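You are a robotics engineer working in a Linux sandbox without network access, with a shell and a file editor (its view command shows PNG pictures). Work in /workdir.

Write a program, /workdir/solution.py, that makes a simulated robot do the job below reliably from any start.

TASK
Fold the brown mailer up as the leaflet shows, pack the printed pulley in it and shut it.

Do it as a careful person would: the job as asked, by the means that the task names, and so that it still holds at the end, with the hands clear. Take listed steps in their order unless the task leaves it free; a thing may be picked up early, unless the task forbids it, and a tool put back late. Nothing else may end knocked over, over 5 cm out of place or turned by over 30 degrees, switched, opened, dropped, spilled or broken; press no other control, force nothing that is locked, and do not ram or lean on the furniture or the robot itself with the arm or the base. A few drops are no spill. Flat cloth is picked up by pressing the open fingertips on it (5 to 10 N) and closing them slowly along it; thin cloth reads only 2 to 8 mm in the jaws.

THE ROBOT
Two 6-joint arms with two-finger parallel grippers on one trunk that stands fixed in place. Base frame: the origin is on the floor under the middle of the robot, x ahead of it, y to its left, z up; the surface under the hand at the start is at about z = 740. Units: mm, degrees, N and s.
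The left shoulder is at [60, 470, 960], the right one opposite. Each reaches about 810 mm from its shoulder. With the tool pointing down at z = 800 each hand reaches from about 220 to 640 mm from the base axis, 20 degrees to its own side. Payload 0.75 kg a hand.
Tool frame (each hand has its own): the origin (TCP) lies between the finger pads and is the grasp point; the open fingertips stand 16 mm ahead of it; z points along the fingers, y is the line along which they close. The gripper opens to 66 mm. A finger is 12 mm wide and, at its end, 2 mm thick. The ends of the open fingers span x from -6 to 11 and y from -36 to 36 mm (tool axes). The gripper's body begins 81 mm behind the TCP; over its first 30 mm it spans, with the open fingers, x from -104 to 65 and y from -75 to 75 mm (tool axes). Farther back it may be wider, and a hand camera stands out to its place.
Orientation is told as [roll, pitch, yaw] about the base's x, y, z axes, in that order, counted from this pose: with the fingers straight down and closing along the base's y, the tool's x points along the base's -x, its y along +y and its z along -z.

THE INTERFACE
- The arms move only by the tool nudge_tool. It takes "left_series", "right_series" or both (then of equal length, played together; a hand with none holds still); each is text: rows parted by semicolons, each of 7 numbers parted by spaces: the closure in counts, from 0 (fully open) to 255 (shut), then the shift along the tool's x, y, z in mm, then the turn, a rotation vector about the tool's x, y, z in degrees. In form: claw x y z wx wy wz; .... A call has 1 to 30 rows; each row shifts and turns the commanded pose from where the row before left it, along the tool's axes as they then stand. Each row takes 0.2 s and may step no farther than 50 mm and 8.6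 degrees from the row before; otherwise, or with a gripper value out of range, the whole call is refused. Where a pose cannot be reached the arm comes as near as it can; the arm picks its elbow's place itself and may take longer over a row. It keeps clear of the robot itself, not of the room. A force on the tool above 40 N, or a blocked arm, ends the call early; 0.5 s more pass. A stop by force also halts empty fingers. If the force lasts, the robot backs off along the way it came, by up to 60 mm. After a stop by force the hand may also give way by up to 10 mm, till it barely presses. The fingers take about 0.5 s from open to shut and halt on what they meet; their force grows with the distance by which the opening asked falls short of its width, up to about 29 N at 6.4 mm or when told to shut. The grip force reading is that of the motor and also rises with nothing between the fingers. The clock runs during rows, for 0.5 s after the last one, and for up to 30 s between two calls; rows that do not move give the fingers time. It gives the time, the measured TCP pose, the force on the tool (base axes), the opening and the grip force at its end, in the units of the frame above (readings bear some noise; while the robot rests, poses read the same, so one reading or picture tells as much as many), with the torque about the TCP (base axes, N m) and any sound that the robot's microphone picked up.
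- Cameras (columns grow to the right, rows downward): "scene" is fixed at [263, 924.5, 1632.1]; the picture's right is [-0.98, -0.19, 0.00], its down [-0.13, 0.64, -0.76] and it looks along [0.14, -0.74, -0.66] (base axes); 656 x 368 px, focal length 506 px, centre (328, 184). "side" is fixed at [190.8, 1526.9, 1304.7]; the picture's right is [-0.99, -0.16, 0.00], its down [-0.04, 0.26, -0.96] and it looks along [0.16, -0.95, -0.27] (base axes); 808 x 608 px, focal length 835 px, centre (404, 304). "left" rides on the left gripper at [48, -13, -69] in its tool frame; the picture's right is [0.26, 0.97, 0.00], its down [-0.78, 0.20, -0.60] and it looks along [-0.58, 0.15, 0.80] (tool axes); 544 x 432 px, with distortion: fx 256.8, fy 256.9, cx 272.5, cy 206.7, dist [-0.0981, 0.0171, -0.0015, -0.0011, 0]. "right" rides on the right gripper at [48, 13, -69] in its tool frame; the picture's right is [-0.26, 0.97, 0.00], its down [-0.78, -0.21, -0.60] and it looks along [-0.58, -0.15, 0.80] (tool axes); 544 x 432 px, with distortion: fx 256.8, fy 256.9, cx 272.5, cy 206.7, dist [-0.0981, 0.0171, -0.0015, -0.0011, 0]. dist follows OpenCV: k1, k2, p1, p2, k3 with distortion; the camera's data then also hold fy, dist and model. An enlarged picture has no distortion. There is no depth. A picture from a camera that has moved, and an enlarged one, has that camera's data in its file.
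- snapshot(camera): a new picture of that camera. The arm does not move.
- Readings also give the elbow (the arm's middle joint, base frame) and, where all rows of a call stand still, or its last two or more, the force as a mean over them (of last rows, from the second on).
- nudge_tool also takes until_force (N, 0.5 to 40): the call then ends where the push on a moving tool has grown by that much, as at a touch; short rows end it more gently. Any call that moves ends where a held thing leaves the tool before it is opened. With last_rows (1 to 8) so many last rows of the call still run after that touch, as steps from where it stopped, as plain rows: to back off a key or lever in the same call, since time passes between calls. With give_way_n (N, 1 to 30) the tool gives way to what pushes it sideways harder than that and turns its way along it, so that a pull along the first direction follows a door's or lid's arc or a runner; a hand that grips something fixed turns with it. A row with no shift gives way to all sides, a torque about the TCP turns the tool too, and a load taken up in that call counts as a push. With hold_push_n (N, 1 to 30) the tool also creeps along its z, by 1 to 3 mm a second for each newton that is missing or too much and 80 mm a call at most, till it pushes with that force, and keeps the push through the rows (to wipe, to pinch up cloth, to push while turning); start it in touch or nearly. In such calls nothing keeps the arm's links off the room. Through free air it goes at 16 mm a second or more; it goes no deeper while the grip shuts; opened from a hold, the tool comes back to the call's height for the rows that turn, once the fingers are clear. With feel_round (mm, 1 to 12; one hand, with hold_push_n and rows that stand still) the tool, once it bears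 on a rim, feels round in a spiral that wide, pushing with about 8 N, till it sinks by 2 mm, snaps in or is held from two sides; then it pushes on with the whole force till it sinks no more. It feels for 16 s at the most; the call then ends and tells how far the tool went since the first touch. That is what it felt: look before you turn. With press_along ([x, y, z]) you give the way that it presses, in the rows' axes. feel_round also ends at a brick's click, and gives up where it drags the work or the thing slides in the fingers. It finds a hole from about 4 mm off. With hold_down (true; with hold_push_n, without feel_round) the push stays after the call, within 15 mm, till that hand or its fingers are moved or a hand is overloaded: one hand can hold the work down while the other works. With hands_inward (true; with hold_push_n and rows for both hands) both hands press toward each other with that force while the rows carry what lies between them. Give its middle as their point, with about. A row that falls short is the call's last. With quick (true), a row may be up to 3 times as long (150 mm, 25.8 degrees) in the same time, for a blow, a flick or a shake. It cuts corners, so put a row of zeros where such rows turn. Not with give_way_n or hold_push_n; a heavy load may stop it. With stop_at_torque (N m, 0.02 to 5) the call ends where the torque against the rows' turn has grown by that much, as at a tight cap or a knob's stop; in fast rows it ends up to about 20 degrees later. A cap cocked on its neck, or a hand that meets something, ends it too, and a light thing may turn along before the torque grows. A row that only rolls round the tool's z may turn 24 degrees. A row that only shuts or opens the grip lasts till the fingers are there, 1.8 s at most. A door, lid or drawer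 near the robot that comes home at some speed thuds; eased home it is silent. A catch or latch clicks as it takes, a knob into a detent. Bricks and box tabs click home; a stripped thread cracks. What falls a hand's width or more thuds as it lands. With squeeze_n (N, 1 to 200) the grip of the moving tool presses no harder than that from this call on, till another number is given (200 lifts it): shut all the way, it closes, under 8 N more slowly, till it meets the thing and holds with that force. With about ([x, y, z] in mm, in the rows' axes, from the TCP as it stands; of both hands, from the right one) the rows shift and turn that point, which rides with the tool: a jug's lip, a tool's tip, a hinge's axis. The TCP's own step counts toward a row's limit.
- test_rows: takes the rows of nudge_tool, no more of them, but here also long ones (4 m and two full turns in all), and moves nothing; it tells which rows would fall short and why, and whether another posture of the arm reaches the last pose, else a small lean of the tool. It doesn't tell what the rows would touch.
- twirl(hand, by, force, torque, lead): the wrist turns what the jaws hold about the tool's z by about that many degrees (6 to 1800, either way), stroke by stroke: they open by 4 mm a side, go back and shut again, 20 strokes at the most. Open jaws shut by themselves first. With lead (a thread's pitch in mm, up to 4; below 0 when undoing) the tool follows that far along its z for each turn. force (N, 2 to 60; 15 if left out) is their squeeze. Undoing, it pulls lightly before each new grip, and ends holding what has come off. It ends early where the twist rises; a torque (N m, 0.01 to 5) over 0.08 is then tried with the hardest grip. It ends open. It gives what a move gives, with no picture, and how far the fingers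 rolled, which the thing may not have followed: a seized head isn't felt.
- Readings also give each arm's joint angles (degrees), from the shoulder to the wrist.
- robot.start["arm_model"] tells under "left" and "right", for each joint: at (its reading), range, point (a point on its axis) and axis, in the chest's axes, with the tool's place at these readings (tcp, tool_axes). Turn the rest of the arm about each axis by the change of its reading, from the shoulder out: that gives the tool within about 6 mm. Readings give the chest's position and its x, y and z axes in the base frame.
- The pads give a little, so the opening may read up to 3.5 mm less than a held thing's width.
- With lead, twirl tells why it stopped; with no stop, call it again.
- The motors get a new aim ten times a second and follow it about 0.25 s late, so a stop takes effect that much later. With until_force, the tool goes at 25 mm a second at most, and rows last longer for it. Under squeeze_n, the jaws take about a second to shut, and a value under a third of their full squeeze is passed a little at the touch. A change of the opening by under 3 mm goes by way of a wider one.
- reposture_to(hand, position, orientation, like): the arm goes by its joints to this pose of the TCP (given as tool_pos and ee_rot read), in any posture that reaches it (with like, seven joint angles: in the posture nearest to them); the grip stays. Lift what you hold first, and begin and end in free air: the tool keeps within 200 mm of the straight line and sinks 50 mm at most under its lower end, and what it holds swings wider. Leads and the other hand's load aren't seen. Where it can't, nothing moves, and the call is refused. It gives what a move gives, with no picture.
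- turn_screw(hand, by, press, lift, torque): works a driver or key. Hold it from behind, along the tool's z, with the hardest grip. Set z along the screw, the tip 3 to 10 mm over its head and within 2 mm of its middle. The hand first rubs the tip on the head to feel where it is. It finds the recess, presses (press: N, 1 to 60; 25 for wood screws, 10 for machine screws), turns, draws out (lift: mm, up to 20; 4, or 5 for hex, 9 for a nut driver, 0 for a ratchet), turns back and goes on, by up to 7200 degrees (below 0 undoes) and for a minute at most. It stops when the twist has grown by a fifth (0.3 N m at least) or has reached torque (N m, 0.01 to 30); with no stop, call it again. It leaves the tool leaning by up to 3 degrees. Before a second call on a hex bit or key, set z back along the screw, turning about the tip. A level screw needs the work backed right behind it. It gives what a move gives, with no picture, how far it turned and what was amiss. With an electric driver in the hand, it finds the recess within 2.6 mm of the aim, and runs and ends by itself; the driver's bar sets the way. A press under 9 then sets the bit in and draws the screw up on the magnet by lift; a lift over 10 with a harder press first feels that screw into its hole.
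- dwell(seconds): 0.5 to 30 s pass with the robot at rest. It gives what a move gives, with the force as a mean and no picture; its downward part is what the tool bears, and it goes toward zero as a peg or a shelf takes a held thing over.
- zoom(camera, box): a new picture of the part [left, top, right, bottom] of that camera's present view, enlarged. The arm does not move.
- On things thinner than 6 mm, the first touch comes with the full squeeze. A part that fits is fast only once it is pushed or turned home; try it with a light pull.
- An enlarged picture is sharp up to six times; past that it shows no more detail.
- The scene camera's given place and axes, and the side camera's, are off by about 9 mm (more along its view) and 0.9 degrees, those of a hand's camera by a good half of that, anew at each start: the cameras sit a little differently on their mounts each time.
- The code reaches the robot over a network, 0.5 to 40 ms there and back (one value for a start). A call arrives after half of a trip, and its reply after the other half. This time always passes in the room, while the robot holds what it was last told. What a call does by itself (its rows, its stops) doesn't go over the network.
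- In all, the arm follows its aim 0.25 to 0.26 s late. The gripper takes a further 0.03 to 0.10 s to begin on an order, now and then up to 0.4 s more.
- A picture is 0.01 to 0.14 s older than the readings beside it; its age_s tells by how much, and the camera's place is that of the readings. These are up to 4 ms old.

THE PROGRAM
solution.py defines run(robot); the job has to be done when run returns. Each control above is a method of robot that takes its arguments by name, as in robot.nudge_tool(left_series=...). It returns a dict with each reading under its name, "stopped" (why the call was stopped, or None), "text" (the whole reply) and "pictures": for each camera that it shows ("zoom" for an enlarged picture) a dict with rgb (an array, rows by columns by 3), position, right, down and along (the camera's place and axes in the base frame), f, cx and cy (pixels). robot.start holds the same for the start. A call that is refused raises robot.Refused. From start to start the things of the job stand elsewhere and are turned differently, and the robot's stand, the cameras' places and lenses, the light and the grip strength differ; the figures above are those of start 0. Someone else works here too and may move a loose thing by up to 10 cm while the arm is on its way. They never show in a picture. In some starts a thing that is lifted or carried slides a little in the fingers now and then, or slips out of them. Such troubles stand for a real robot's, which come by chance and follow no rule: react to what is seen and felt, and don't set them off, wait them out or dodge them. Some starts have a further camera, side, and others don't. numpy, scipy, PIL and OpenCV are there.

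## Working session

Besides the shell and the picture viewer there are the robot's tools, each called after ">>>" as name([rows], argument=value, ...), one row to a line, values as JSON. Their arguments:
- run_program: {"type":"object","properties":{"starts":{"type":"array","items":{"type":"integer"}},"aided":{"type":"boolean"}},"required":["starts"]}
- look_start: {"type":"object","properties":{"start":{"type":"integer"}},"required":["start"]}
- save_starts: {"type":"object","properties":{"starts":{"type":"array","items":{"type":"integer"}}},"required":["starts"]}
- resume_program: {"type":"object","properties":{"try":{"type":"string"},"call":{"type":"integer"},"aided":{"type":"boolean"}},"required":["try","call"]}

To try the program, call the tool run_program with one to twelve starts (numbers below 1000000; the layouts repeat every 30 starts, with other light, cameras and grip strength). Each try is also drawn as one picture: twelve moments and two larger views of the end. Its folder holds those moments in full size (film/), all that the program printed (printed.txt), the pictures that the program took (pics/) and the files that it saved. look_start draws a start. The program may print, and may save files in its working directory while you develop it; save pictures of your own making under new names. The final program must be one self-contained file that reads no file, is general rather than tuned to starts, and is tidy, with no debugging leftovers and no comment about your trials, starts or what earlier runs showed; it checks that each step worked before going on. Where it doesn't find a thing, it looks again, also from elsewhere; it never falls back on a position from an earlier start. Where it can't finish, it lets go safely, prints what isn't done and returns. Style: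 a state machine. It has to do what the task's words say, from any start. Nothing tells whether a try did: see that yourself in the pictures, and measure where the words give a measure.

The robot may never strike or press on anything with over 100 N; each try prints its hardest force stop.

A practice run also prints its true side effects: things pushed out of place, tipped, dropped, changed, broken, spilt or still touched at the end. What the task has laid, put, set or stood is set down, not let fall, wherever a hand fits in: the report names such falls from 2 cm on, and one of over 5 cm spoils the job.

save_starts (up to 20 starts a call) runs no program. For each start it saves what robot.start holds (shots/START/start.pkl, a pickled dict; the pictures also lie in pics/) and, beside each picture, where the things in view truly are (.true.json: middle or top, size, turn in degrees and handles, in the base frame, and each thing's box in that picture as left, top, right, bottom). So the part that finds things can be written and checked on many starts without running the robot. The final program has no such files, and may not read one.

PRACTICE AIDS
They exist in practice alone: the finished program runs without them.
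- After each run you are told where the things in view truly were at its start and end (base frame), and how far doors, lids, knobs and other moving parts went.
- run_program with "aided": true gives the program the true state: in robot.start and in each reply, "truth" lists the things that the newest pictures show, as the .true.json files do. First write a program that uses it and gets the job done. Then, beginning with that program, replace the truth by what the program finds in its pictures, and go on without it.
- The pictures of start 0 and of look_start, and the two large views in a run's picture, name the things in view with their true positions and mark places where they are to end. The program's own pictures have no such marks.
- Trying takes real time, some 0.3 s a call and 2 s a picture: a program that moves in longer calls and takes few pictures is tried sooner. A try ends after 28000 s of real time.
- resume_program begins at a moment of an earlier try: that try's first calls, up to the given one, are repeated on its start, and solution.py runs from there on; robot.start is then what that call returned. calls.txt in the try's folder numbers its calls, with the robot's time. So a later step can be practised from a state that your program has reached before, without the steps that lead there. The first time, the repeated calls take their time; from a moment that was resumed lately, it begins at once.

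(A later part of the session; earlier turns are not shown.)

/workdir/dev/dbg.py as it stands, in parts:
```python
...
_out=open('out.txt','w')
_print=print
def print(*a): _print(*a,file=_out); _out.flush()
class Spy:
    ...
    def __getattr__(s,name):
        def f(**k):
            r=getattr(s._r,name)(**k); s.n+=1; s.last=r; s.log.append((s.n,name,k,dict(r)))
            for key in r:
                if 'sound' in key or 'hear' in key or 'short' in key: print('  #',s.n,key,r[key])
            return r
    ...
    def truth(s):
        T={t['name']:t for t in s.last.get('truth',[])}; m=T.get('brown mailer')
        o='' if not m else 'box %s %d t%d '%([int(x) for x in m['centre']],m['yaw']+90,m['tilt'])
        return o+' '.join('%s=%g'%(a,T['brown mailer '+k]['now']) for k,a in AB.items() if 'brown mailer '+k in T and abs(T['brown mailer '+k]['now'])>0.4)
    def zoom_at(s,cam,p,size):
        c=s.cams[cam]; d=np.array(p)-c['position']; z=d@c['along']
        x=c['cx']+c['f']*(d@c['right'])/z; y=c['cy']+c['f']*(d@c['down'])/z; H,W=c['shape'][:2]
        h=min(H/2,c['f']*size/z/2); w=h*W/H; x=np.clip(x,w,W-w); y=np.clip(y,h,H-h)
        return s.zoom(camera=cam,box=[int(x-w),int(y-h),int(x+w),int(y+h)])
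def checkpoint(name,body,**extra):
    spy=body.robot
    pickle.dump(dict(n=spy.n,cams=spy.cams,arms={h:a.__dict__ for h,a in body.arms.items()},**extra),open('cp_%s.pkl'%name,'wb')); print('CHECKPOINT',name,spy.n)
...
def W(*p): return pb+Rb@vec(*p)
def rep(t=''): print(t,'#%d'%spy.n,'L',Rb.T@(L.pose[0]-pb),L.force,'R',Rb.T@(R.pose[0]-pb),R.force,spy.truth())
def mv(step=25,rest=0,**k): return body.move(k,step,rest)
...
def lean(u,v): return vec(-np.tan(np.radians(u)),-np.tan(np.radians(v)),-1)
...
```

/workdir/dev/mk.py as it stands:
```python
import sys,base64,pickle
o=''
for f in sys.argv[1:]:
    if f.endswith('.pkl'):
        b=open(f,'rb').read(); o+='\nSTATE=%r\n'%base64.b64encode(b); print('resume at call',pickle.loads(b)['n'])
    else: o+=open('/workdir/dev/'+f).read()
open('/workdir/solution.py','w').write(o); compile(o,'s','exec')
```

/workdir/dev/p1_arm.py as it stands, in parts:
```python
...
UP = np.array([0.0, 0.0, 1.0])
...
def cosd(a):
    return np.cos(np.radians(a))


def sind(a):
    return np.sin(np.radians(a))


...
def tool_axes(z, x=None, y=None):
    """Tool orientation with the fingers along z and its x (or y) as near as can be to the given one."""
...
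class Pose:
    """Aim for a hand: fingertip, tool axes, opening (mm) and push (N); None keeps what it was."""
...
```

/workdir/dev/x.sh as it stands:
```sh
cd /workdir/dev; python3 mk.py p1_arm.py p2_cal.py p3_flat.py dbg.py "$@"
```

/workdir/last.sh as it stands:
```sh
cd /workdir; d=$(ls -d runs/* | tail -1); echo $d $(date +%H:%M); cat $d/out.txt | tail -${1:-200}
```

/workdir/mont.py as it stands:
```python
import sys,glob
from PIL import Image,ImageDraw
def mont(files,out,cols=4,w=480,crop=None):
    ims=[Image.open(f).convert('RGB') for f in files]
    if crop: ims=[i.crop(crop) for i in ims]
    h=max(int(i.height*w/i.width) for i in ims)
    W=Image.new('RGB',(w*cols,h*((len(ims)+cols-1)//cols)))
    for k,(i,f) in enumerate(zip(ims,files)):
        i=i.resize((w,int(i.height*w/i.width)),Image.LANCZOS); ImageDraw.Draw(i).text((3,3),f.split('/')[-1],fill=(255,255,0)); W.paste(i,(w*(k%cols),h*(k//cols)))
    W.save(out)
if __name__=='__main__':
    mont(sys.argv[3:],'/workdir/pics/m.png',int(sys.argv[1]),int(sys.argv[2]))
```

```bash
cd /workdir; python3 - <<'E'
import pickle
L=pickle.load(open('runs/009_start1/log.pkl','rb'))
for n,name,k,r in L:
    if n in(21,22): print(n,r['text'])
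E
grep '#22' runs/009_start1/out.txt; python3 mont.py 2 700 runs/009_start1/film/03* runs/009_start1/pics/*zoom.png
```

```text
21 clock: 24.9
left_tool_pos: [464.4, 73.5, 798.3]
left_ee_rot: [3.1, -34.8, -92.6]
left_wrist_force: [-5.3, 2.5, 1.4]
left_torque: [0.01, 0.06, 0.06]
left_opening: 66.1
left_finger_force: 0.1
left_joint angles: [35.3, 42.7, 0.0, 83.7, 45.0, 39.5, -88.3]
left_elbow: [262.1, 327.0, 1140.1]
right_tool_pos: [296.7, -37.0, 798.5]
right_ee_rot: [33.1, -7.8, -65.6]
right_wrist_force: [2.0, -6.0, 4.6]
right_torque: [0.01, 0.49, 0.29]
right_opening: 0.0
right_finger_force: 16.7
right_joint angles: [72.6, 33.7, 0.0, 101.4, -51.2, 38.2, 175.3]
right_elbow: [125.2, -264.0, 1177.0]
right hand out of reach, approached as far as the arm can: row 20 (row 20: the arm would meet the robot's body; short by 8.0 mm and 2.0 degrees)
left joints allow a turn about the tool's z of: [80.0, -260.0]
right joints allow a turn about the tool's z of: [0.0, -130.0]
chest position: [0.0, 0.2, 959.9]
chest axes: [[1.0, 0.0, 0.0], [0.0, 1.0, 0.0], [0.0, 0.0, 1.0]]
22 clock: 26.1
left_tool_pos: [464.5, 73.3, 797.9]
left_ee_rot: [3.2, -34.8, -93.0]
left_wrist_force: [-4.6, 2.0, 1.7]
left_torque: [0.0, 0.04, 0.06]
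left_opening: 66.1
left_finger_force: 0.1
left_joint angles: [35.3, 42.8, 0.0, 83.5, 44.9, 39.7, -88.6]
left_elbow: [262.1, 327.0, 1140.1]
right_tool_pos: [296.7, -36.7, 798.5]
right_ee_rot: [33.2, -7.9, -65.5]
right_wrist_force: [2.8, -6.1, 6.0]
right_torque: [-0.02, 0.58, 0.26]
right_opening: 0.0
right_finger_force: 16.4
right_joint angles: [72.6, 33.7, 0.0, 101.3, -51.3, 38.2, 175.3]
right_elbow: [125.2, -264.0, 1177.0]
right hand out of reach, approached as far as the arm can: row 2 (row 2: the arm would meet the robot's body; short by 3.0 mm and 0.0 degrees)
left joints allow a turn about the tool's z of: [80.0, -260.0]
right joints allow a turn about the tool's z of: [0.0, -130.0]
chest position: [0.0, 0.2, 959.9]
chest axes: [[1.0, 0.0, 0.0], [0.0, 1.0, 0.0], [0.0, 0.0, 1.0]]
 #22 L [66.  54.8 42.7] [-4.6  2.   1.7] R [-99.6 -47.1  44.7] [ 2.8 -6.1  6. ] box [393, 18, 741] -6 t0 
```

View /workdir/pics/m.png

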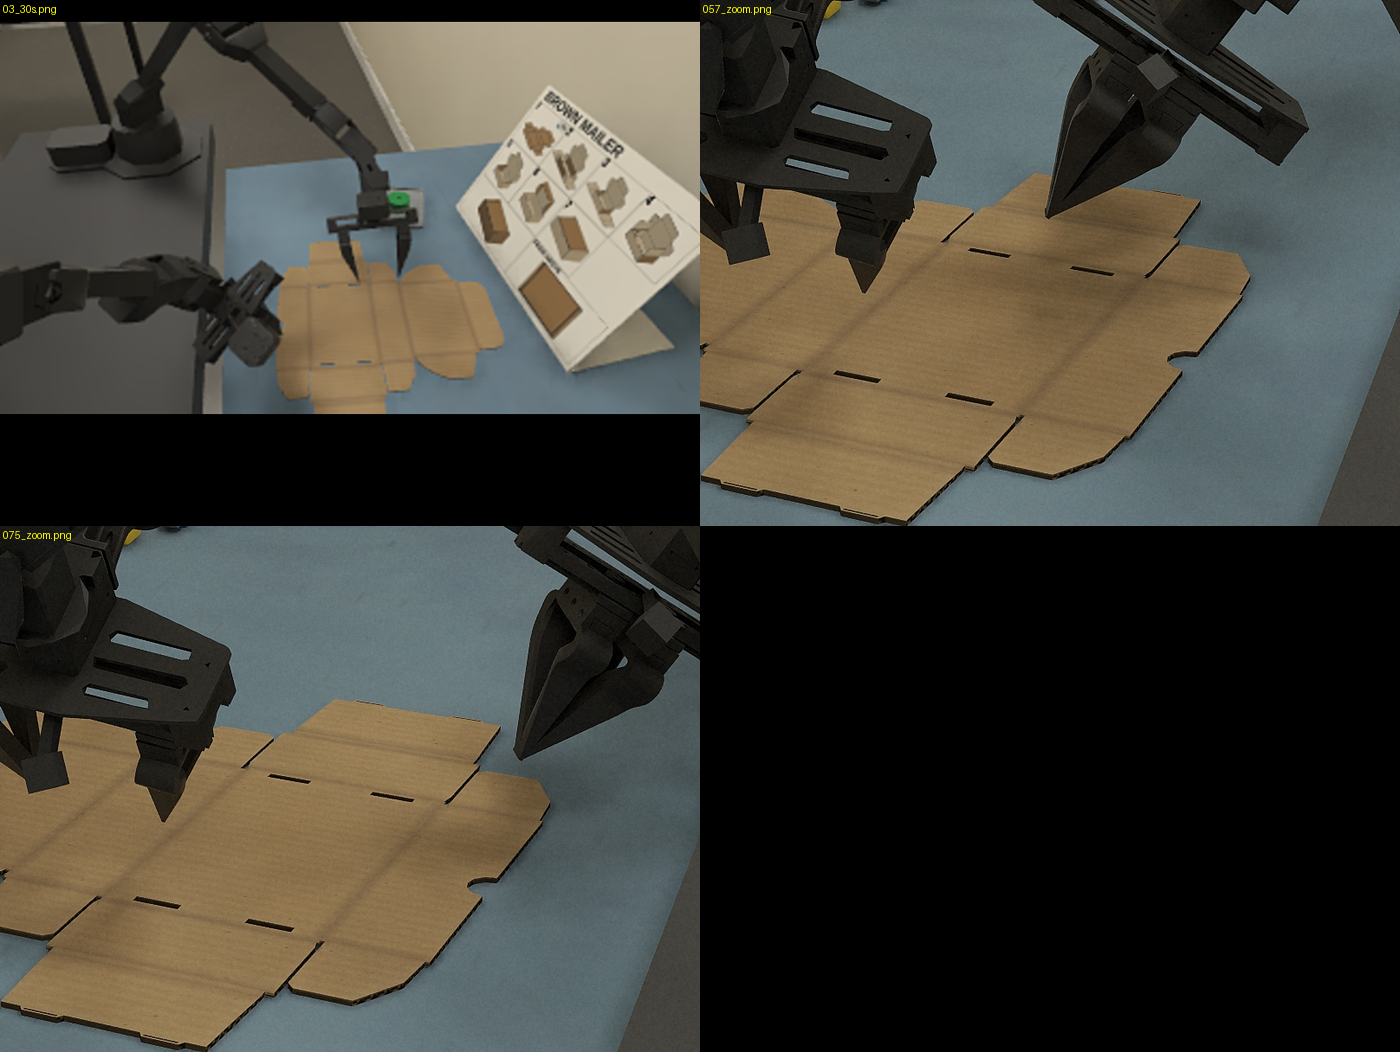

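```bash
cd /workdir/dev; sed -i "s/or 'short' in key: print('  #',s.n,key,r\[key\])/or 'short' in key or 'reach' in key: print('  #',s.n,key,r[key])\n                if 'reach' in key and STRICT: raise RuntimeError('reach')/; s/^_print=print/_print=print; STRICT=True/" dbg.py; cat > e5.py <<'E'
def exp():
    Rl=Rb@tool_axes(lean(-5,35),x=[0,1,0]); Rr=Rb@tool_axes(lean(0,-20),x=[-1,0,0])
    mv(left=[Pose(W(65,55,40),Rl,66),Pose(W(65,55,12))],right=Pose(W(-116,-40,40),Rr,0))
    F=lambda u,z: Pose(W(u-5,-40,z))
    mv(left=[Pose(W(65,55,5)),Pose(push=-20*UP)],right=[F(-112,8),F(-112,1)],step=3); rep()
    checkpoint('hold',body,place=place)
    for u in(-109,-106,-103): mv(right=F(u,1),step=2); rep(u)
    arc=lambda r,a,o=0: F(-54-r*cosd(a)-o*sind(a),max(1.5,1.4+r*sind(a)-o*cosd(a)))
    for a in range(10,71,10): mv(right=arc(48,a),step=3); rep(a)
    mv(right=[arc(60,60),arc(62,30),arc(60,5)],step=8); rep('rel')
    if 'F=' not in spy.truth(): return
    for A in (90,110,130,150,170,180):
        mv(right=[arc(55,15),arc(50,30),arc(45,45)]+[arc(42,a,2) for a in range(60,A+1,10)],step=8); rep(A)
        if A==180:
            spy.zoom_at('side',W(-50,0,50),250)
        mv(right=[arc(43,a,2) for a in range(A,39,-20)]+[arc(55,8)],step=12); rep('rel')
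    for t in (3,10,30):
        mv(right=[arc(42,a,2) for a in range(40,A+1,10)],step=8); rep(A); spy.dwell(seconds=t)
        mv(right=[arc(43,a,2) for a in range(A,39,-20)]+[arc(55,8)],step=12); rep('rel %d'%t)
    spy.dwell(seconds=20); rep('20s')
    spy.zoom_at('side',W(-50,0,50),250)
E
sh x.sh e5.py ../runs/009_start1/cp_cal.pkl
```

```text
resume at call 20
```

>>> resume_program(try="009_start1", call=20, aided=true)

```text
start 1: the program ran to its end; ended at 172 s after 37 calls; force stops 0; side effects: po box is still touched; picture: runs/010_start1/film.png
truly, at the start (base frame, mm): brown mailer middle [393.0, 18.0, 741.0], turned -96.0 degrees; printed pulley middle [562.0, 301.0, 756.0], turned 72.0 degrees; brown mailer inside top [397.0, 17.0, 743.0], turned -96.0 degrees; brown mailer right front ear middle [304.0, -83.0, 741.0], turned to -0.0 degrees (shut 90.0, open 0.0); brown mailer right outer wall middle [382.0, -97.0, 741.0], turned to -0.0 degrees (shut 90.0, open 0.0); brown mailer right wall top middle [379.0, -127.0, 741.0], turned to 0.0 degrees (shut 90.0, open 0.0); brown mailer right inner wall middle [376.0, -156.0, 741.0], turned to 0.0 degrees (shut 90.0, open 0.0); brown mailer front wall middle [313.0, 25.0, 741.0], turned to 0.0 degrees (shut 90.0, open 0.0); brown mailer right back ear middle [461.0, -98.0, 741.0], turned to 0.0 degrees (shut 90.0, open 0.0); brown mailer back wall middle [473.0, 10.0, 741.0], turned to -0.0 degrees (shut 90.0, open 0.0); brown mailer left inner wall middle [410.0, 191.0, 741.0], turned to 0.0 degrees (shut 90.0, open 0.0); brown mailer left wall top middle [407.0, 162.0, 741.0], turned to 0.0 degrees (shut 90.0, open 0.0); brown mailer left front ear middle [325.0,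 133.0, 741.0], turned to -0.0 degrees (shut 90.0, open 0.0); brown mailer left outer wall middle [404.0, 132.0, 741.0], turned to -0.0 degrees (shut 90.0, open 0.0); brown mailer right lid wing middle [543.0, -94.0, 741.0], turned to 0.0 degrees (shut 90.0, open 0.0); brown mailer lid middle [552.0, 2.0, 741.0], turned to -0.0 degrees (shut 90.0, open 0.0)
truly, at the end (base frame, mm): brown mailer middle [393.0, 17.0, 741.0], turned -96.0 degrees; printed pulley middle [562.0, 301.0, 756.0], turned 72.0 degrees; brown mailer inside top [397.0, 17.0, 743.0], turned -96.0 degrees; brown mailer left back ear middle [482.0, 118.0, 742.0], turned to 0.1 degrees (shut 90.0, open 0.0); brown mailer front wall middle [313.0, 25.0, 742.0], turned to 1.0 degrees (shut 90.0, open 0.0); brown mailer back wall middle [473.0, 10.0, 741.0], turned to 0.0 degrees (shut 90.0, open 0.0); brown mailer right front ear middle [304.0, -83.0, 742.0], turned to -0.0 degrees (shut 90.0, open 0.0); brown mailer left outer wall middle [404.0, 132.0, 742.0], turned to 0.1 degrees (shut 90.0, open 0.0); brown mailer left lid wing middle [562.0, 98.0, 742.0], turned to 0.0 degrees (shut 90.0, open 0.0); brown mailer left wall top middle [407.0, 161.0, 742.0], turned to -0.0 degrees (shut 90.0, open 0.0); brown mailer lid middle [552.0, 2.0, 742.0], turned to -0.0 degrees (shut 90.0, open 0.0); brown mailer right outer wall middle [382.0, -97.0, 742.0], turned to 0.0 degrees (shut 90.0, open 0.0); brown mailer left inner wall middle [410.0, 191.0, 742.0], turned to -0.0 degrees (shut 90.0, open 0.0); brown mailer right wall top middle [379.0, -127.0, 742.0], turned to -0.0 degrees (shut 90.0, open 0.0); brown mailer left front ear middle [325.0, 133.0, 742.0], turned to -0.0 degrees (shut 90.0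, open 0.0); brown mailer right inner wall middle [376.0, -156.0, 742.0], turned to -0.0 degrees (shut 90.0, open 0.0)
truly, parts that move: brown mailer right front ear turns from 90 (shut) to 0 (open) degrees: -0 at the start, -0 to -0 on the way, -0 at the end; brown mailer right outer wall turns from 90 (shut) to 0 (open) degrees: -0 at the start, -0 to -0 on the way, 0 at the end; brown mailer right wall top turns from 90 (shut) to 0 (open) degrees: 0 at the start, 0 to 0 on the way, -0 at the end; brown mailer right inner wall turns from 90 (shut) to 0 (open) degrees: 0 at the start, 0 to 0 on the way, -0 at the end; brown mailer front wall turns from 90 (shut) to 0 (open) degrees: 0 at the start, 0 to 1.1 on the way, 1 at the end; brown mailer right back ear turns from 90 (shut) to 0 (open) degrees: 0 at the start, 0 to 0 on the way, -0 at the end; brown mailer back wall turns from 90 (shut) to 0 (open) degrees: -0 at the start, -0 to -0 on the way, 0 at the end; brown mailer left inner wall turns from 90 (shut) to 0 (open) degrees: 0 at the start, 0 to 0 on the way, -0 at the end
```

```bash
sh /workdir/last.sh 46| sed 's/ L \[.* R / R /'
```

```text
runs/010_start1 15:04
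 #22 R [-118.2  -42.2    1.8] [-4.1 -9.9  6.1] box [393, 17, 741] -6 t0 
CHECKPOINT hold 22
-109 #23 R [-114.3  -38.7    1.9] [-3.5 -4.1  1.7] box [393, 17, 741] -6 t0 
-106 #24 R [-114.4  -37.9    1.7] [-4.7 -4.4  3.1] box [393, 17, 741] -6 t0 
-103 #25 R [-114.6  -37.4    1.6] [-4.9 -4.4  3. ] box [393, 17, 741] -6 t0 
10 #26 R [-103.7  -40.     9. ] [-1.  -1.  -2.9] box [393, 17, 741] -6 t0 F=1.1
20 #27 R [-103.6  -39.3   16.8] [ 0.3  0.4 -2.8] box [393, 17, 741] -6 t0 F=1.1
30 #28 R [-101.2  -39.3   24.6] [-0.4 -1.1 -2.9] box [393, 17, 741] -6 t0 F=1.1
40 #29 R [-95.6 -39.4  31.1] [ 0.3  0.1 -2.9] box [393, 17, 741] -6 t0 F=1.1
50 #30 R [-88.9 -40.6  37.1] [ 0.   0.8 -2. ] box [393, 17, 741] -6 t0 F=1.1
60 #31 R [-82.4 -39.4  42.1] [-0.8  0.  -2.8] box [393, 17, 741] -6 t0 F=1.1
70 #32 R [-75.  -39.9  45.5] [-1.5 -2.1  0.6] box [393, 17, 741] -6 t0 F=1.1
rel #33 R [-119.   -39.2    7.5] [0.8 1.  2. ] box [393, 17, 741] -6 t0 F=1.1
90 #34 R [-59.  -40.1  45.4] [-2.8 -4.4  1.6] box [393, 17, 741] -6 t0 F=1.1
rel #35 R [-113.3  -38.4   11. ] [0.8 0.3 1.3] box [393, 17, 741] -6 t0 F=1.1
110 #36 R [-45.  -39.   43.7] [-3.6 -3.4  1.5] box [393, 17, 741] -6 t0 F=1.1
rel #37 R [-113.5  -38.7   10.3] [0.9 0.7 2.4] box [393, 17, 741] -6 t0 F=1.1
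130 #38 R [-33.1 -39.3  36.7] [-3.8 -4.1  1.8] box [393, 17, 741] -6 t0 F=1.1
rel #39 R [-112.8  -38.6   10.8] [0.3 0.5 3. ] box [393, 17, 741] -6 t0 F=1.1
150 #40 R [-22.8 -39.9  25.9] [-5.  -4.2  1.8] box [393, 17, 741] -6 t0 F=1.1
rel #41 R [-113.   -39.9   11.5] [0.6 0.7 1.9] box [393, 17, 741] -6 t0 F=1.1
170 #42 R [-17.  -39.6  13.3] [-4.5 -3.3  2.3] box [393, 17, 741] -6 t0 F=1.1
rel #43 R [-113.9  -40.2   11.1] [0.4 1.1 1.3] box [393, 17, 741] -6 t0 F=1.1
180 #44 R [-17.  -38.2   6.4] [-4.1 -3.4  2. ] box [393, 17, 741] -6 t0 F=1.1
rel #46 R [-112.7  -40.4   11. ] [0.5 0.9 1.6] box [393, 17, 741] -6 t0 F=1.1
180 #47 R [-16.5 -39.4   6.6] [-3.9 -3.7  1.6] box [393, 17, 741] -6 t0 F=1
rel 3 #49 R [-113.3  -40.7   11.3] [1.8 0.4 1.6] box [393, 17, 741] -6 t0 F=1
180 #50 R [-15.4 -39.1   7.3] [-3.  -3.4  2.1] box [393, 17, 741] -6 t0 F=1
rel 10 #52 R [-113.3  -40.8   11. ] [1.1 0.2 1.2] box [393, 17, 741] -6 t0 F=1
180 #53 R [-15.9 -39.    7.5] [-3.7 -3.4  2. ] box [393, 17, 741] -6 t0 F=1
rel 30 #55 R [-113.2  -40.1   11.1] [ 1.2 -0.2  2.1] box [393, 17, 741] -6 t0 F=1
20s #56 R [-113.2  -40.1   11.1] [ 1.2 -0.2  2.1] box [393, 17, 741] -6 t0 F=1
CHECKPOINT end 57
```

```bash
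cd /workdir; ls; ls dev runs; cat dev/p1_arm.py; cat dev/x.sh last.sh
```

```text
dev
geo.py
last.sh
mont.py
pics
rect.py
runs
shots
solution.py
start0
tools_list.py
dev:
D.pkl
a1.py
a2.py
a3.py
a4.py
a5.py
a6.py
dbg.py
e1.py
e2.py
e3.py
e4.py
e5.py
lib0.py
mk.py
mk.sh
p1_arm.py
p2_cal.py
p3_flat.py
vis0.py
x.sh

runs:
002_start1
003_start1
004_start1
005_start1
005_start9
006_start9
007_start9
008_start9
009_start1
010_start1
import cv2
import numpy as np
from scipy.ndimage import map_coordinates
from scipy.optimize import least_squares
from scipy.spatial.transform import Rotation

# ---------------------------------------------------------------- geometry helpers

HANDS = ("left", "right")
SIDE = {"left": 1, "right": -1}
OTHER = {"left": "right", "right": "left"}
TABLE_Z = 740.0
UP = np.array([0.0, 0.0, 1.0])
TOOL_DOWN = np.diag([-1.0, 1.0, -1.0])


def vec(*values):
    return np.array(values, float)


def unit(v):
    return np.asarray(v, float) / np.linalg.norm(v)


def cosd(a):
    return np.cos(np.radians(a))


def sind(a):
    return np.sin(np.radians(a))


def cross(a, b):
    return a[..., [1, 2, 0]] * b[..., [2, 0, 1]] - a[..., [2, 0, 1]] * b[..., [1, 2, 0]]


def turn(rotvec):
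    """Rotation matrix of a rotation vector in degrees."""
    w = np.radians(np.asarray(rotvec, float))
    angle = np.sqrt(w @ w)
    if angle < 1e-12:
        return np.eye(3)
    x, y, z = w / angle
    k = np.array([[0, -z, y], [z, 0, -x], [-y, x, 0]])
    return np.eye(3) + np.sin(angle) * k + (1 - np.cos(angle)) * k @ k


def turn_of(matrix):
    return np.degrees(Rotation.from_matrix(matrix).as_rotvec())


def nearest_rotation(matrix):
    return Rotation.from_matrix(matrix).as_matrix()


def tool_axes(z, x=None, y=None):
    """Tool orientation with the fingers along z and its x (or y) as near as can be to the given one."""
    z = unit(z)
    if x is None:
        x = cross(np.asarray(y, float), z)
    x = np.asarray(x, float)
    x = unit(x - z * (x @ z))
    return np.column_stack([x, cross(z, x), z])


# ---------------------------------------------------------------- arms

TIP = vec(4.0, 0.0, 15.5)                       # middle of the fingertips, tool frame
JOINTS = [0, 1, 3, 4, 5, 6]                     # the third reading is no real joint
STIFFNESS = vec(43, 265, 227, 78, 37, 10.4)     # N m per radian
FRICTION_LAG = vec(0.30, 0.60, 0.50, 0.15, 0.17, 0.35)   # degrees
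SAG = vec(0, 0.125, 0.125, 0.6, 0.8, 0)         # degrees per N m of the arm's own weight
LINK_MASS = vec(0.8, 0.8, 0.3, 0.4, 0.7)
# Spread of the unknowns: joint zeros, shift and tilt of the arm's foot, flex under its weight.
ERROR_SPREAD = vec(1, 1, 1, 3, 3, 4, 4, 4, 2, 0.4, 0.4, 0.1, 0.001, 0.08, 0.15, 0.4, 0.4, 0.001)


def claw_for(opening):
    return int(round(np.clip(255 * (1 - opening / 66), 0, 255)))


class Arm:
    """One arm: kinematics, the errors of its readings, and what it was last told."""

    def __init__(self, name, start):
        model = start["arm_model"][name]
        chest = vec(0, 0, round(start["chest position"][2]))
        self.name = name
        self.zero = np.array(model["at"])[JOINTS]
        self.limits = np.array(model["range"])[JOINTS]
        self.points = np.array(model["point"])[JOINTS] + chest
        self.axes = np.array([unit(a) for a in np.array(model["axis"])[JOINTS]])
        self.tool = nearest_rotation(np.array(model["tool_axes"]).T)
        self.tip = np.array(model["tcp"]) + chest + self.tool @ TIP
        self.shoulder = self.points[1]
        self.errors = np.zeros(len(ERROR_SPREAD))
        self.mount = None
        self.q = self.zero.copy()
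        self.read(start)
        self.claw = claw_for(self.opening)
        self.adopt_reading()
        self.trim = np.zeros(6)

    def chain(self, q):
        """Fingertip, tool axes, joint places and joint axes at these joint angles."""
        rot, shift, points, axes = np.eye(3), np.zeros(3), [], []
        for point, axis, angle in zip(self.points, self.axes, q - self.zero):
            points.append(rot @ point + shift)
            axes.append(rot @ axis)
            rot = rot @ turn(axis * angle)
            shift = points[-1] - rot @ point
        return rot @ self.tip + shift, rot @ self.tool, np.array(points), np.array(axes)

    @staticmethod
    def weight_torque(tip, rot, points, axes):
        centres = np.vstack([(points[1:5] + points[2:6]) / 2, tip - rot @ vec(14, 0, 115)])
        carried = np.triu(np.ones((6, 5)), -1) * LINK_MASS
        lever = carried @ centres - carried.sum(1)[:, None] * points
        return 9.81e-3 * (cross(lever, -UP) * axes).sum(1)

    def true_pose(self, q, errors=None):
        """Where fingertip and tool really are when the joints read q."""
        e = self.errors if errors is None else errors
        tip, rot = self.chain(q + e[:6] + e[12:] * self.weight_torque(*self.chain(q)))[:2]
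        tilt = turn(e[9:12])
        return self.shoulder + tilt @ (tip - self.shoulder) + e[6:9], tilt @ rot

    def solve(self, tip, rot, q, pose_of=None):
        """Joint readings near q that give this pose, and how far short they fall (mm)."""
        pose_of = pose_of or self.true_pose
        for _ in range(40):
            at, axes_at = pose_of(q)[:2]
            miss = np.r_[tip - at, 200 * np.radians(turn_of(rot @ axes_at.T))]
            if np.linalg.norm(miss) < 0.03:
                break
            at, _, points, axes = self.chain(q)
            jac = np.r_[cross(axes, at - points).T, 200 * axes.T]
            step = np.degrees(np.linalg.solve(jac.T @ jac + 20 * np.eye(6), jac.T @ miss))
            q = np.clip(q + step * min(1, 15 / np.abs(step).max()), *self.limits.T)
        return q, np.linalg.norm(miss)

    def read(self, reply):
        n = self.name
        self.read_rot = Rotation.from_euler("xyz", reply[n + "_ee_rot"], degrees=True).as_matrix() @ TOOL_DOWN
        self.read_tcp = np.array(reply[n + "_tool_pos"], float)
        self.q = np.array(reply[n + "_joint angles"], float)[JOINTS]
        self.opening = reply[n + "_opening"]
        self.force = np.array(reply.get(n + "_mean force", reply[n + "_wrist_force"]), float)

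    def adopt_reading(self):
        """After a stop the robot takes the measured pose as its command."""
        self.command = (self.read_tcp, self.read_rot)
        self.aim_q = self.q.copy()
        self.aim = self.true_pose(self.q)
        self.slack = np.zeros(6)
        self.push = np.zeros(3)

    @property
    def pose(self):
        return self.true_pose(self.q)

    def row_to(self, tip, rot, claw, push):
        """The row that brings the fingertip to this pose, pushing with this force (N)."""
        q, _ = self.solve(tip, rot, self.aim_q)
        self.slack = np.clip(self.slack + (q - self.aim_q) / 0.08, -1, 1)
        at, axes_at, points, axes = self.chain(q)
        torque = cross(axes, at - points) @ push / 1000
        lead = (FRICTION_LAG * self.slack - SAG * self.weight_torque(at, axes_at, points, axes)
                + np.degrees(torque / STIFFNESS) + self.trim)
        at, axes_at = self.chain(q + lead)[:2]
        tcp = at - axes_at @ TIP
        last_tcp, last_rot = self.command
        step = np.round(np.r_[last_rot.T @ (tcp - last_tcp), turn_of(last_rot.T @ axes_at)], 3)
        step[3:] *= min(1, 8.55 / (np.linalg.norm(step[3:]) + 1e-9))
        self.command = (tcp, last_rot @ turn(step[3:]))
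        self.aim, self.aim_q, self.claw, self.push = (tip, rot), q, claw, push
        return "%d " % claw + " ".join("%.3f" % s for s in step)


class Pose:
    """Aim for a hand: fingertip, tool axes, opening (mm) and push (N); None keeps what it was."""

    def __init__(self, tip=None, rot=None, opening=None, push=None):
        self.tip, self.rot, self.opening, self.push = tip, rot, opening, push


class Body:
    """Moves both hands through fingertip poses in the room's true coordinates."""

    def __init__(self, robot):
        self.robot = robot
        self.arms = {h: Arm(h, robot.start) for h in HANDS}
        self.reply = robot.start

    def take(self, reply):
        self.reply = reply
        for arm in self.arms.values():
            arm.read(reply)

    def reposture(self, hand, tcp):
        self.take(self.robot.reposture_to(hand=hand, position=list(map(float, tcp)), orientation=[0, 0, 0]))
        arm = self.arms[hand]
        arm.adopt_reading()
        if not self.reply["stopped"]:
            arm.command = (np.array(tcp, float), TOOL_DOWN)

    def move(self, ways, step=25.0, rest=0):
        """Plays each hand's poses, leg by leg together. False if the robot stopped the move."""
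        ways = {h: w if isinstance(w, list) else [w] for h, w in ways.items()}
        rows = {h: [] for h in ways}
        last = {h: (*self.arms[h].aim, self.arms[h].claw, self.arms[h].push) for h in ways}
        for leg in range(max(map(len, ways.values()))):
            goal, count = {}, 1
            for h, way in ways.items():
                p = way[leg] if leg < len(way) else Pose()
                wanted = (p.tip, p.rot, None if p.opening is None else claw_for(p.opening), p.push)
                goal[h] = tuple(old if new is None else new for old, new in zip(last[h], wanted))
                count = max(count, np.linalg.norm(goal[h][0] - last[h][0]) / step,
                            np.linalg.norm(turn_of(last[h][1].T @ goal[h][1])) / 7.5,
                            np.linalg.norm(goal[h][3] - last[h][3]) / 6)
            count = int(np.ceil(count))
            for h in ways:
                (tip0, rot0, _, push0), (tip1, rot1, claw, push1) = last[h], goal[h]
                swing = turn_of(rot0.T @ rot1)
                rows[h] += [(tip0 + (tip1 - tip0) * f, rot0 @ turn(swing * f), claw, push0 + (push1 - push0) * f)
                            for f in np.arange(1, count + 1) / count]
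            last = goal
        rows = {h: r + r[-1:] * rest for h, r in rows.items()}
        for first in range(0, max(map(len, rows.values())), 30):
            series = {h + "_series": "; ".join(self.arms[h].row_to(*row) for row in r[first:first + 30])
                      for h, r in rows.items()}
            self.take(self.robot.nudge_tool(**series))
            if self.reply["stopped"]:
                print("move stopped:", self.reply["stopped"])
                for h in ways:
                    self.arms[h].adopt_reading()
                return False
        return True

cd /workdir/dev; python3 mk.py p1_arm.py p2_cal.py p3_flat.py dbg.py "$@"
cd /workdir; d=$(ls -d runs/* | tail -1); echo $d $(date +%H:%M); cat $d/out.txt | tail -${1:-200}
```

```bash
cd /workdir; cat dev/p2_cal.py; cat dev/p3_flat.py
```

```text
# ---------------------------------------------------------------- cameras

class View:
    """A picture with its lens; pos and rot are the camera's place and axes."""

    def __init__(self, picture):
        self.rgb = picture["rgb"]
        self.height, self.width = self.rgb.shape[:2]
        self.focal = vec(picture["f"], picture.get("fy", picture["f"]))
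        self.centre = vec(picture["cx"], picture["cy"]) - 0.5
        self.dist = np.array(picture.get("dist", np.zeros(5)), float)
        self.pos = np.array(picture["position"], float)
        self.rot = nearest_rotation(np.column_stack([picture[k] for k in ("right", "down", "along")]))
        self.smooth = cv2.GaussianBlur(self.rgb.astype(np.float32), (0, 0), 0.7)
        self.hand = self.q = self.opening = None

    def project(self, points, pose=None):
        pos, rot = pose or (self.pos, self.rot)
        d = (points - pos) @ rot
        depth = np.maximum(d[..., 2], 1e-3)
        x, y = d[..., 0] / depth, d[..., 1] / depth
        k1, k2, p1, p2, k3 = self.dist
        r2 = np.minimum(x * x + y * y, 4)
        gain = 1 + r2 * (k1 + r2 * (k2 + r2 * k3))
        xs, ys = np.clip(x, -2, 2), np.clip(y, -2, 2)
        bent = np.stack([x * gain + 2 * p1 * xs * ys + p2 * (r2 + 2 * xs * xs),
                         y * gain + p1 * (r2 + 2 * ys * ys) + 2 * p2 * xs * ys], -1)
        return self.centre + self.focal * bent

    def inside(self, px, margin=4):
        return ((px[..., 0] > margin) & (px[..., 0] < self.width - 1 - margin)
                & (px[..., 1] > margin) & (px[..., 1] < self.height - 1 - margin))

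    def edge_normals(self, points, tangents, pose=None):
        px = self.project(points, pose)
        along = self.project(points + 0.3 * tangents, pose) - px
        normals = np.column_stack([along[:, 1], -along[:, 0]])
        return px, normals / (np.linalg.norm(normals, axis=1, keepdims=True) + 1e-9)


def sample(image, px, order=1):
    return map_coordinates(image, [px[..., 1], px[..., 0]], order=order, mode="nearest")


def find_steps(image, px, normals, reach, low, high):
    """Along each normal, where the picture (clipped to low..high) rises most, and by how much."""
    s = np.arange(-reach - 1, reach + 1.01, 0.5)
    profile = sample(image, px[:, None] + normals[:, None] * s[:, None])
    clipped = np.clip(profile, low, high)
    rise, slope, s = clipped[:, 4:] - clipped[:, :-4], profile[:, 4:] - profile[:, :-4], s[2:-2]
    best = ((rise + 0.1 * slope) * (1 - 0.4 * np.abs(s) / reach)).argmax(1)
    rows = np.arange(len(px))
    weight = np.maximum(slope - 0.5 * slope[rows, best][:, None], 0) * (np.abs(s - s[best][:, None]) < 2.6)
    offset = (weight * s).sum(1) / (weight.sum(1) + 1e-9)
    return px + normals * offset[:, None], rise[rows, best]


# Edges of one finger that a hand camera sees against the background: ends (tool frame), samples.
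FINGER_EDGES = (((8.9, 2.0, 15.5), (19.0, 24.0, -34.5), 14),
                ((-0.9, 0.0, 15.5), (8.9, 0.0, 15.5), 5),
                ((-19.0, 5.06, -34.5), (-0.9, 0.0, 15.5), 14))


def finger_edge_points(opening):
    points, tangents = [], []
    for side in (-1, 1):
        for a, b, count in FINGER_EDGES:
            a, b = np.array(a), np.array(b)
            p = a + (b - a) * ((np.arange(count) + 1.2) / (count + 1.4))[:, None]
            points.append((p + vec(0, opening / 2 - 0.08, 0)) * vec(1, side, 1))
            tangents.append(np.tile(unit(b - a) * vec(side, 1, side), (count, 1)))
    return np.vstack(points), np.vstack(tangents)


def fit_mount(nominal, views):
    """A hand camera's true place in the tool frame, from where it sees its own fingers."""
    x = np.zeros(6)

    def mount(x):
        return nominal[0] + x[:3], nominal[1] @ turn(x[3:])

    for reach in (45, 30, 20, 12, 6, 4, 3):
        seen = []
        for view in views:
            points, tangents = finger_edge_points(view.opening)
            px, normals = view.edge_normals(points, tangents, mount(x))
            hits, rise = find_steps(view.smooth.max(2), px, normals, reach, 55, 110)
            ok = (rise > 15) & view.inside(px)
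            seen.append((view, points[ok], hits[ok], normals[ok]))

        def misfit(x):
            return np.concatenate([((v.project(p, mount(x)) - h) * n).sum(1) for v, p, h, n in seen]
                                  + [x * vec(0.07, 0.07, 0.07, 0.6, 0.6, 0.6) * reach / 3])

        fit = least_squares(misfit, x, loss="cauchy", f_scale=reach / 6)
        x = fit.x
    return mount(x), int((np.abs(fit.fun[:-6]) < 0.5).sum()) / len(views)


CARD = 2.8
HALF=[(-97,0),(-98,4.5),(-101,8.3),(-107,10.3),(-107,85),(-105,85),(-103.5,112),(-90.5,136),(-62,136),(-58.3,132),(-56.5,87),(-55.5,88),(-55.5,141.3),(-51,141.3),(-50.5,148),(-48.5,200),(48.5,200),(50.5,148),(51,141.3),(55.5,141.3),(55.5,88),(56.5,87),(58.3,132),(62,136),(90.5,136),(103.5,112),(105,85),(107,85),(107,77.3),(110,77.3),(114.8,91),(123,101),(134,110),(155,121.5),(191,121.5),(205,77.3),(212,77.3),(212,72.5),(238,72.3),(247,70),(254,64.5),(258,58),(259,50),(259,0)]
OUTLINE=np.array(HALF+[(u,-v) for u,v in HALF[-2:0:-1]],float)
def outline_samples():
    P=[];T=[]
    slots=[np.array([(u0,v0),(u0+22.5,v0),(u0+22.5,v0+5.2),(u0,v0+5.2)]) for u0 in(-40,17.5) for v0 in (78.8,-84)]
    for poly in [OUTLINE]:
      for a,b in zip(poly,np.roll(poly,-1,0)):
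        l=np.linalg.norm(b-a); d=(b-a)/l
        if l<4: continue
        for t in np.linspace(2,l-2,max(1,int(l/4))):
            p=a+d*t
            if 53<abs(p[0])<60 and 80<abs(p[1])<134: continue
            if abs(p[1])>198 and 15<abs(p[0])<42: continue
            P.append([*p,CARD]);T.append([*d,0])
    return np.array(P),np.array(T)
EP,ET=outline_samples()
def place_of(b): return vec(b[0],b[1],TABLE_Z),turn([0,0,b[2]])
def match_outline(view,place,ranges=(40,25,15,8,4,3)):
    pb,Rb=place_of(place); pos,R=Rb.T@(view.pos-pb),Rb.T@view.rot
    B=view.smooth[...,2]-view.smooth[...,0]
    dark=cv2.dilate(cv2.morphologyEx((view.smooth.max(2)<75).astype(np.uint8),cv2.MORPH_OPEN,np.ones((7,7))),np.ones((9,9)))
    for rg in ranges:
        px,n=view.edge_normals(EP,ET,(pos,R)); hit,rise=find_steps(np.minimum(B,0),px,n,rg,-255,0)
        ok=view.inside(px)&(rise>12)&(sample(dark,hit,0)==0)&(((EP-pos)@R)[:,2]>20)
        def res(x): return ((view.project(EP[ok],(pos+x[:3],turn(x[3:])@R))-hit[ok])*n[ok]).sum(1)
        o=least_squares(lambda x:np.r_[res(x),x[:3]*.02*rg,x[3:]*.04*rg],np.zeros(6),loss='cauchy',f_scale=rg/6)
        r=res(o.x); pos=pos+o.x[:3]; R=turn(o.x[3:])@R
    g=np.abs(r)<1
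    return EP[ok][g],hit[ok][g],n[ok][g]
def fit_errors(arms,matches,place):
    n=len(ERROR_SPREAD)
    def res(x):
        pb,Rb=place_of(x[-3:]); r=[x[:n]/ERROR_SPREAD*1.5,x[n:2*n]/ERROR_SPREAD*1.5]
        for v,(P,hit,nn) in matches:
            a=arms[v.hand]; tip,R=a.true_pose(v.q,x[:n] if v.hand=='left' else x[n:2*n])
            r.append(((v.project(P@Rb.T+pb,(tip+R@(a.mount[0]-TIP),R@a.mount[1]))-hit)*nn).sum(1)*.3)
        return np.concatenate(r)
    s=least_squares(res,np.r_[arms['left'].errors,arms['right'].errors,place],loss='soft_l1',x_scale=np.r_[ERROR_SPREAD,ERROR_SPREAD,1,1,1],max_nfev=12)
    arms['left'].errors,arms['right'].errors=s.x[:n],s.x[n:2*n]
    return s.x[-3:],np.sqrt(np.mean(s.fun[2*n:]**2))/.3
def snap(body,cam):
    v=View(body.robot.snapshot(camera=cam)['pictures'][cam])
    if cam in HANDS:
        a=body.arms[cam]; v.hand,v.q,v.opening=cam,a.q.copy(),a.opening
        if a.mount is not None:
            tip,R=a.pose; v.pos,v.rot=tip+R@(a.mount[0]-TIP),R@a.mount[1]
    return v
def calibrate(body,place):
    for h in HANDS: body.reposture(h,[330,SIDE[h]*230,980])
    M=[]
    for k,(u,v,z,lean,fwd,yaw) in enumerate([(0,110,180,15,0,0),(60,100,110,35,15,50),(-20,110,70,10,-10,90),(0,70,60,45,0,70),(60,100,50,25,15,0),(-10,120,60,15,10,-50)]):
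        pb,Rb=place_of(place)
        body.move({h:Pose(pb+vec(u,SIDE[h]*v,z),turn([-SIDE[h]*lean,0,0])@turn([0,-fwd,0])@turn([0,0,-SIDE[h]*yaw])@TOOL_DOWN,66) for h in HANDS},rest=1)
        for h in HANDS:
            a=body.arms[h]; v_=snap(body,h)
            if a.mount is None:
                a.mount,q=fit_mount((a.read_rot.T@(v_.pos-a.read_tcp),a.read_rot.T@v_.rot),[v_]); print('mount',a.mount[0],q)
                tip,R=a.pose; v_.pos,v_.rot=tip+R@(a.mount[0]-TIP),R@a.mount[1]
            M.append((v_,match_outline(v_,place))); print(h,len(M[-1][1][0]),'track',a.pose[0]-a.aim[0],a.q-a.aim_q)
        place,rms=fit_errors(body.arms,M,place); print(place,rms)
        for a in body.arms.values(): a.aim=a.true_pose(a.aim_q)
    for a in body.arms.values(): print(a.errors)
    return place
```

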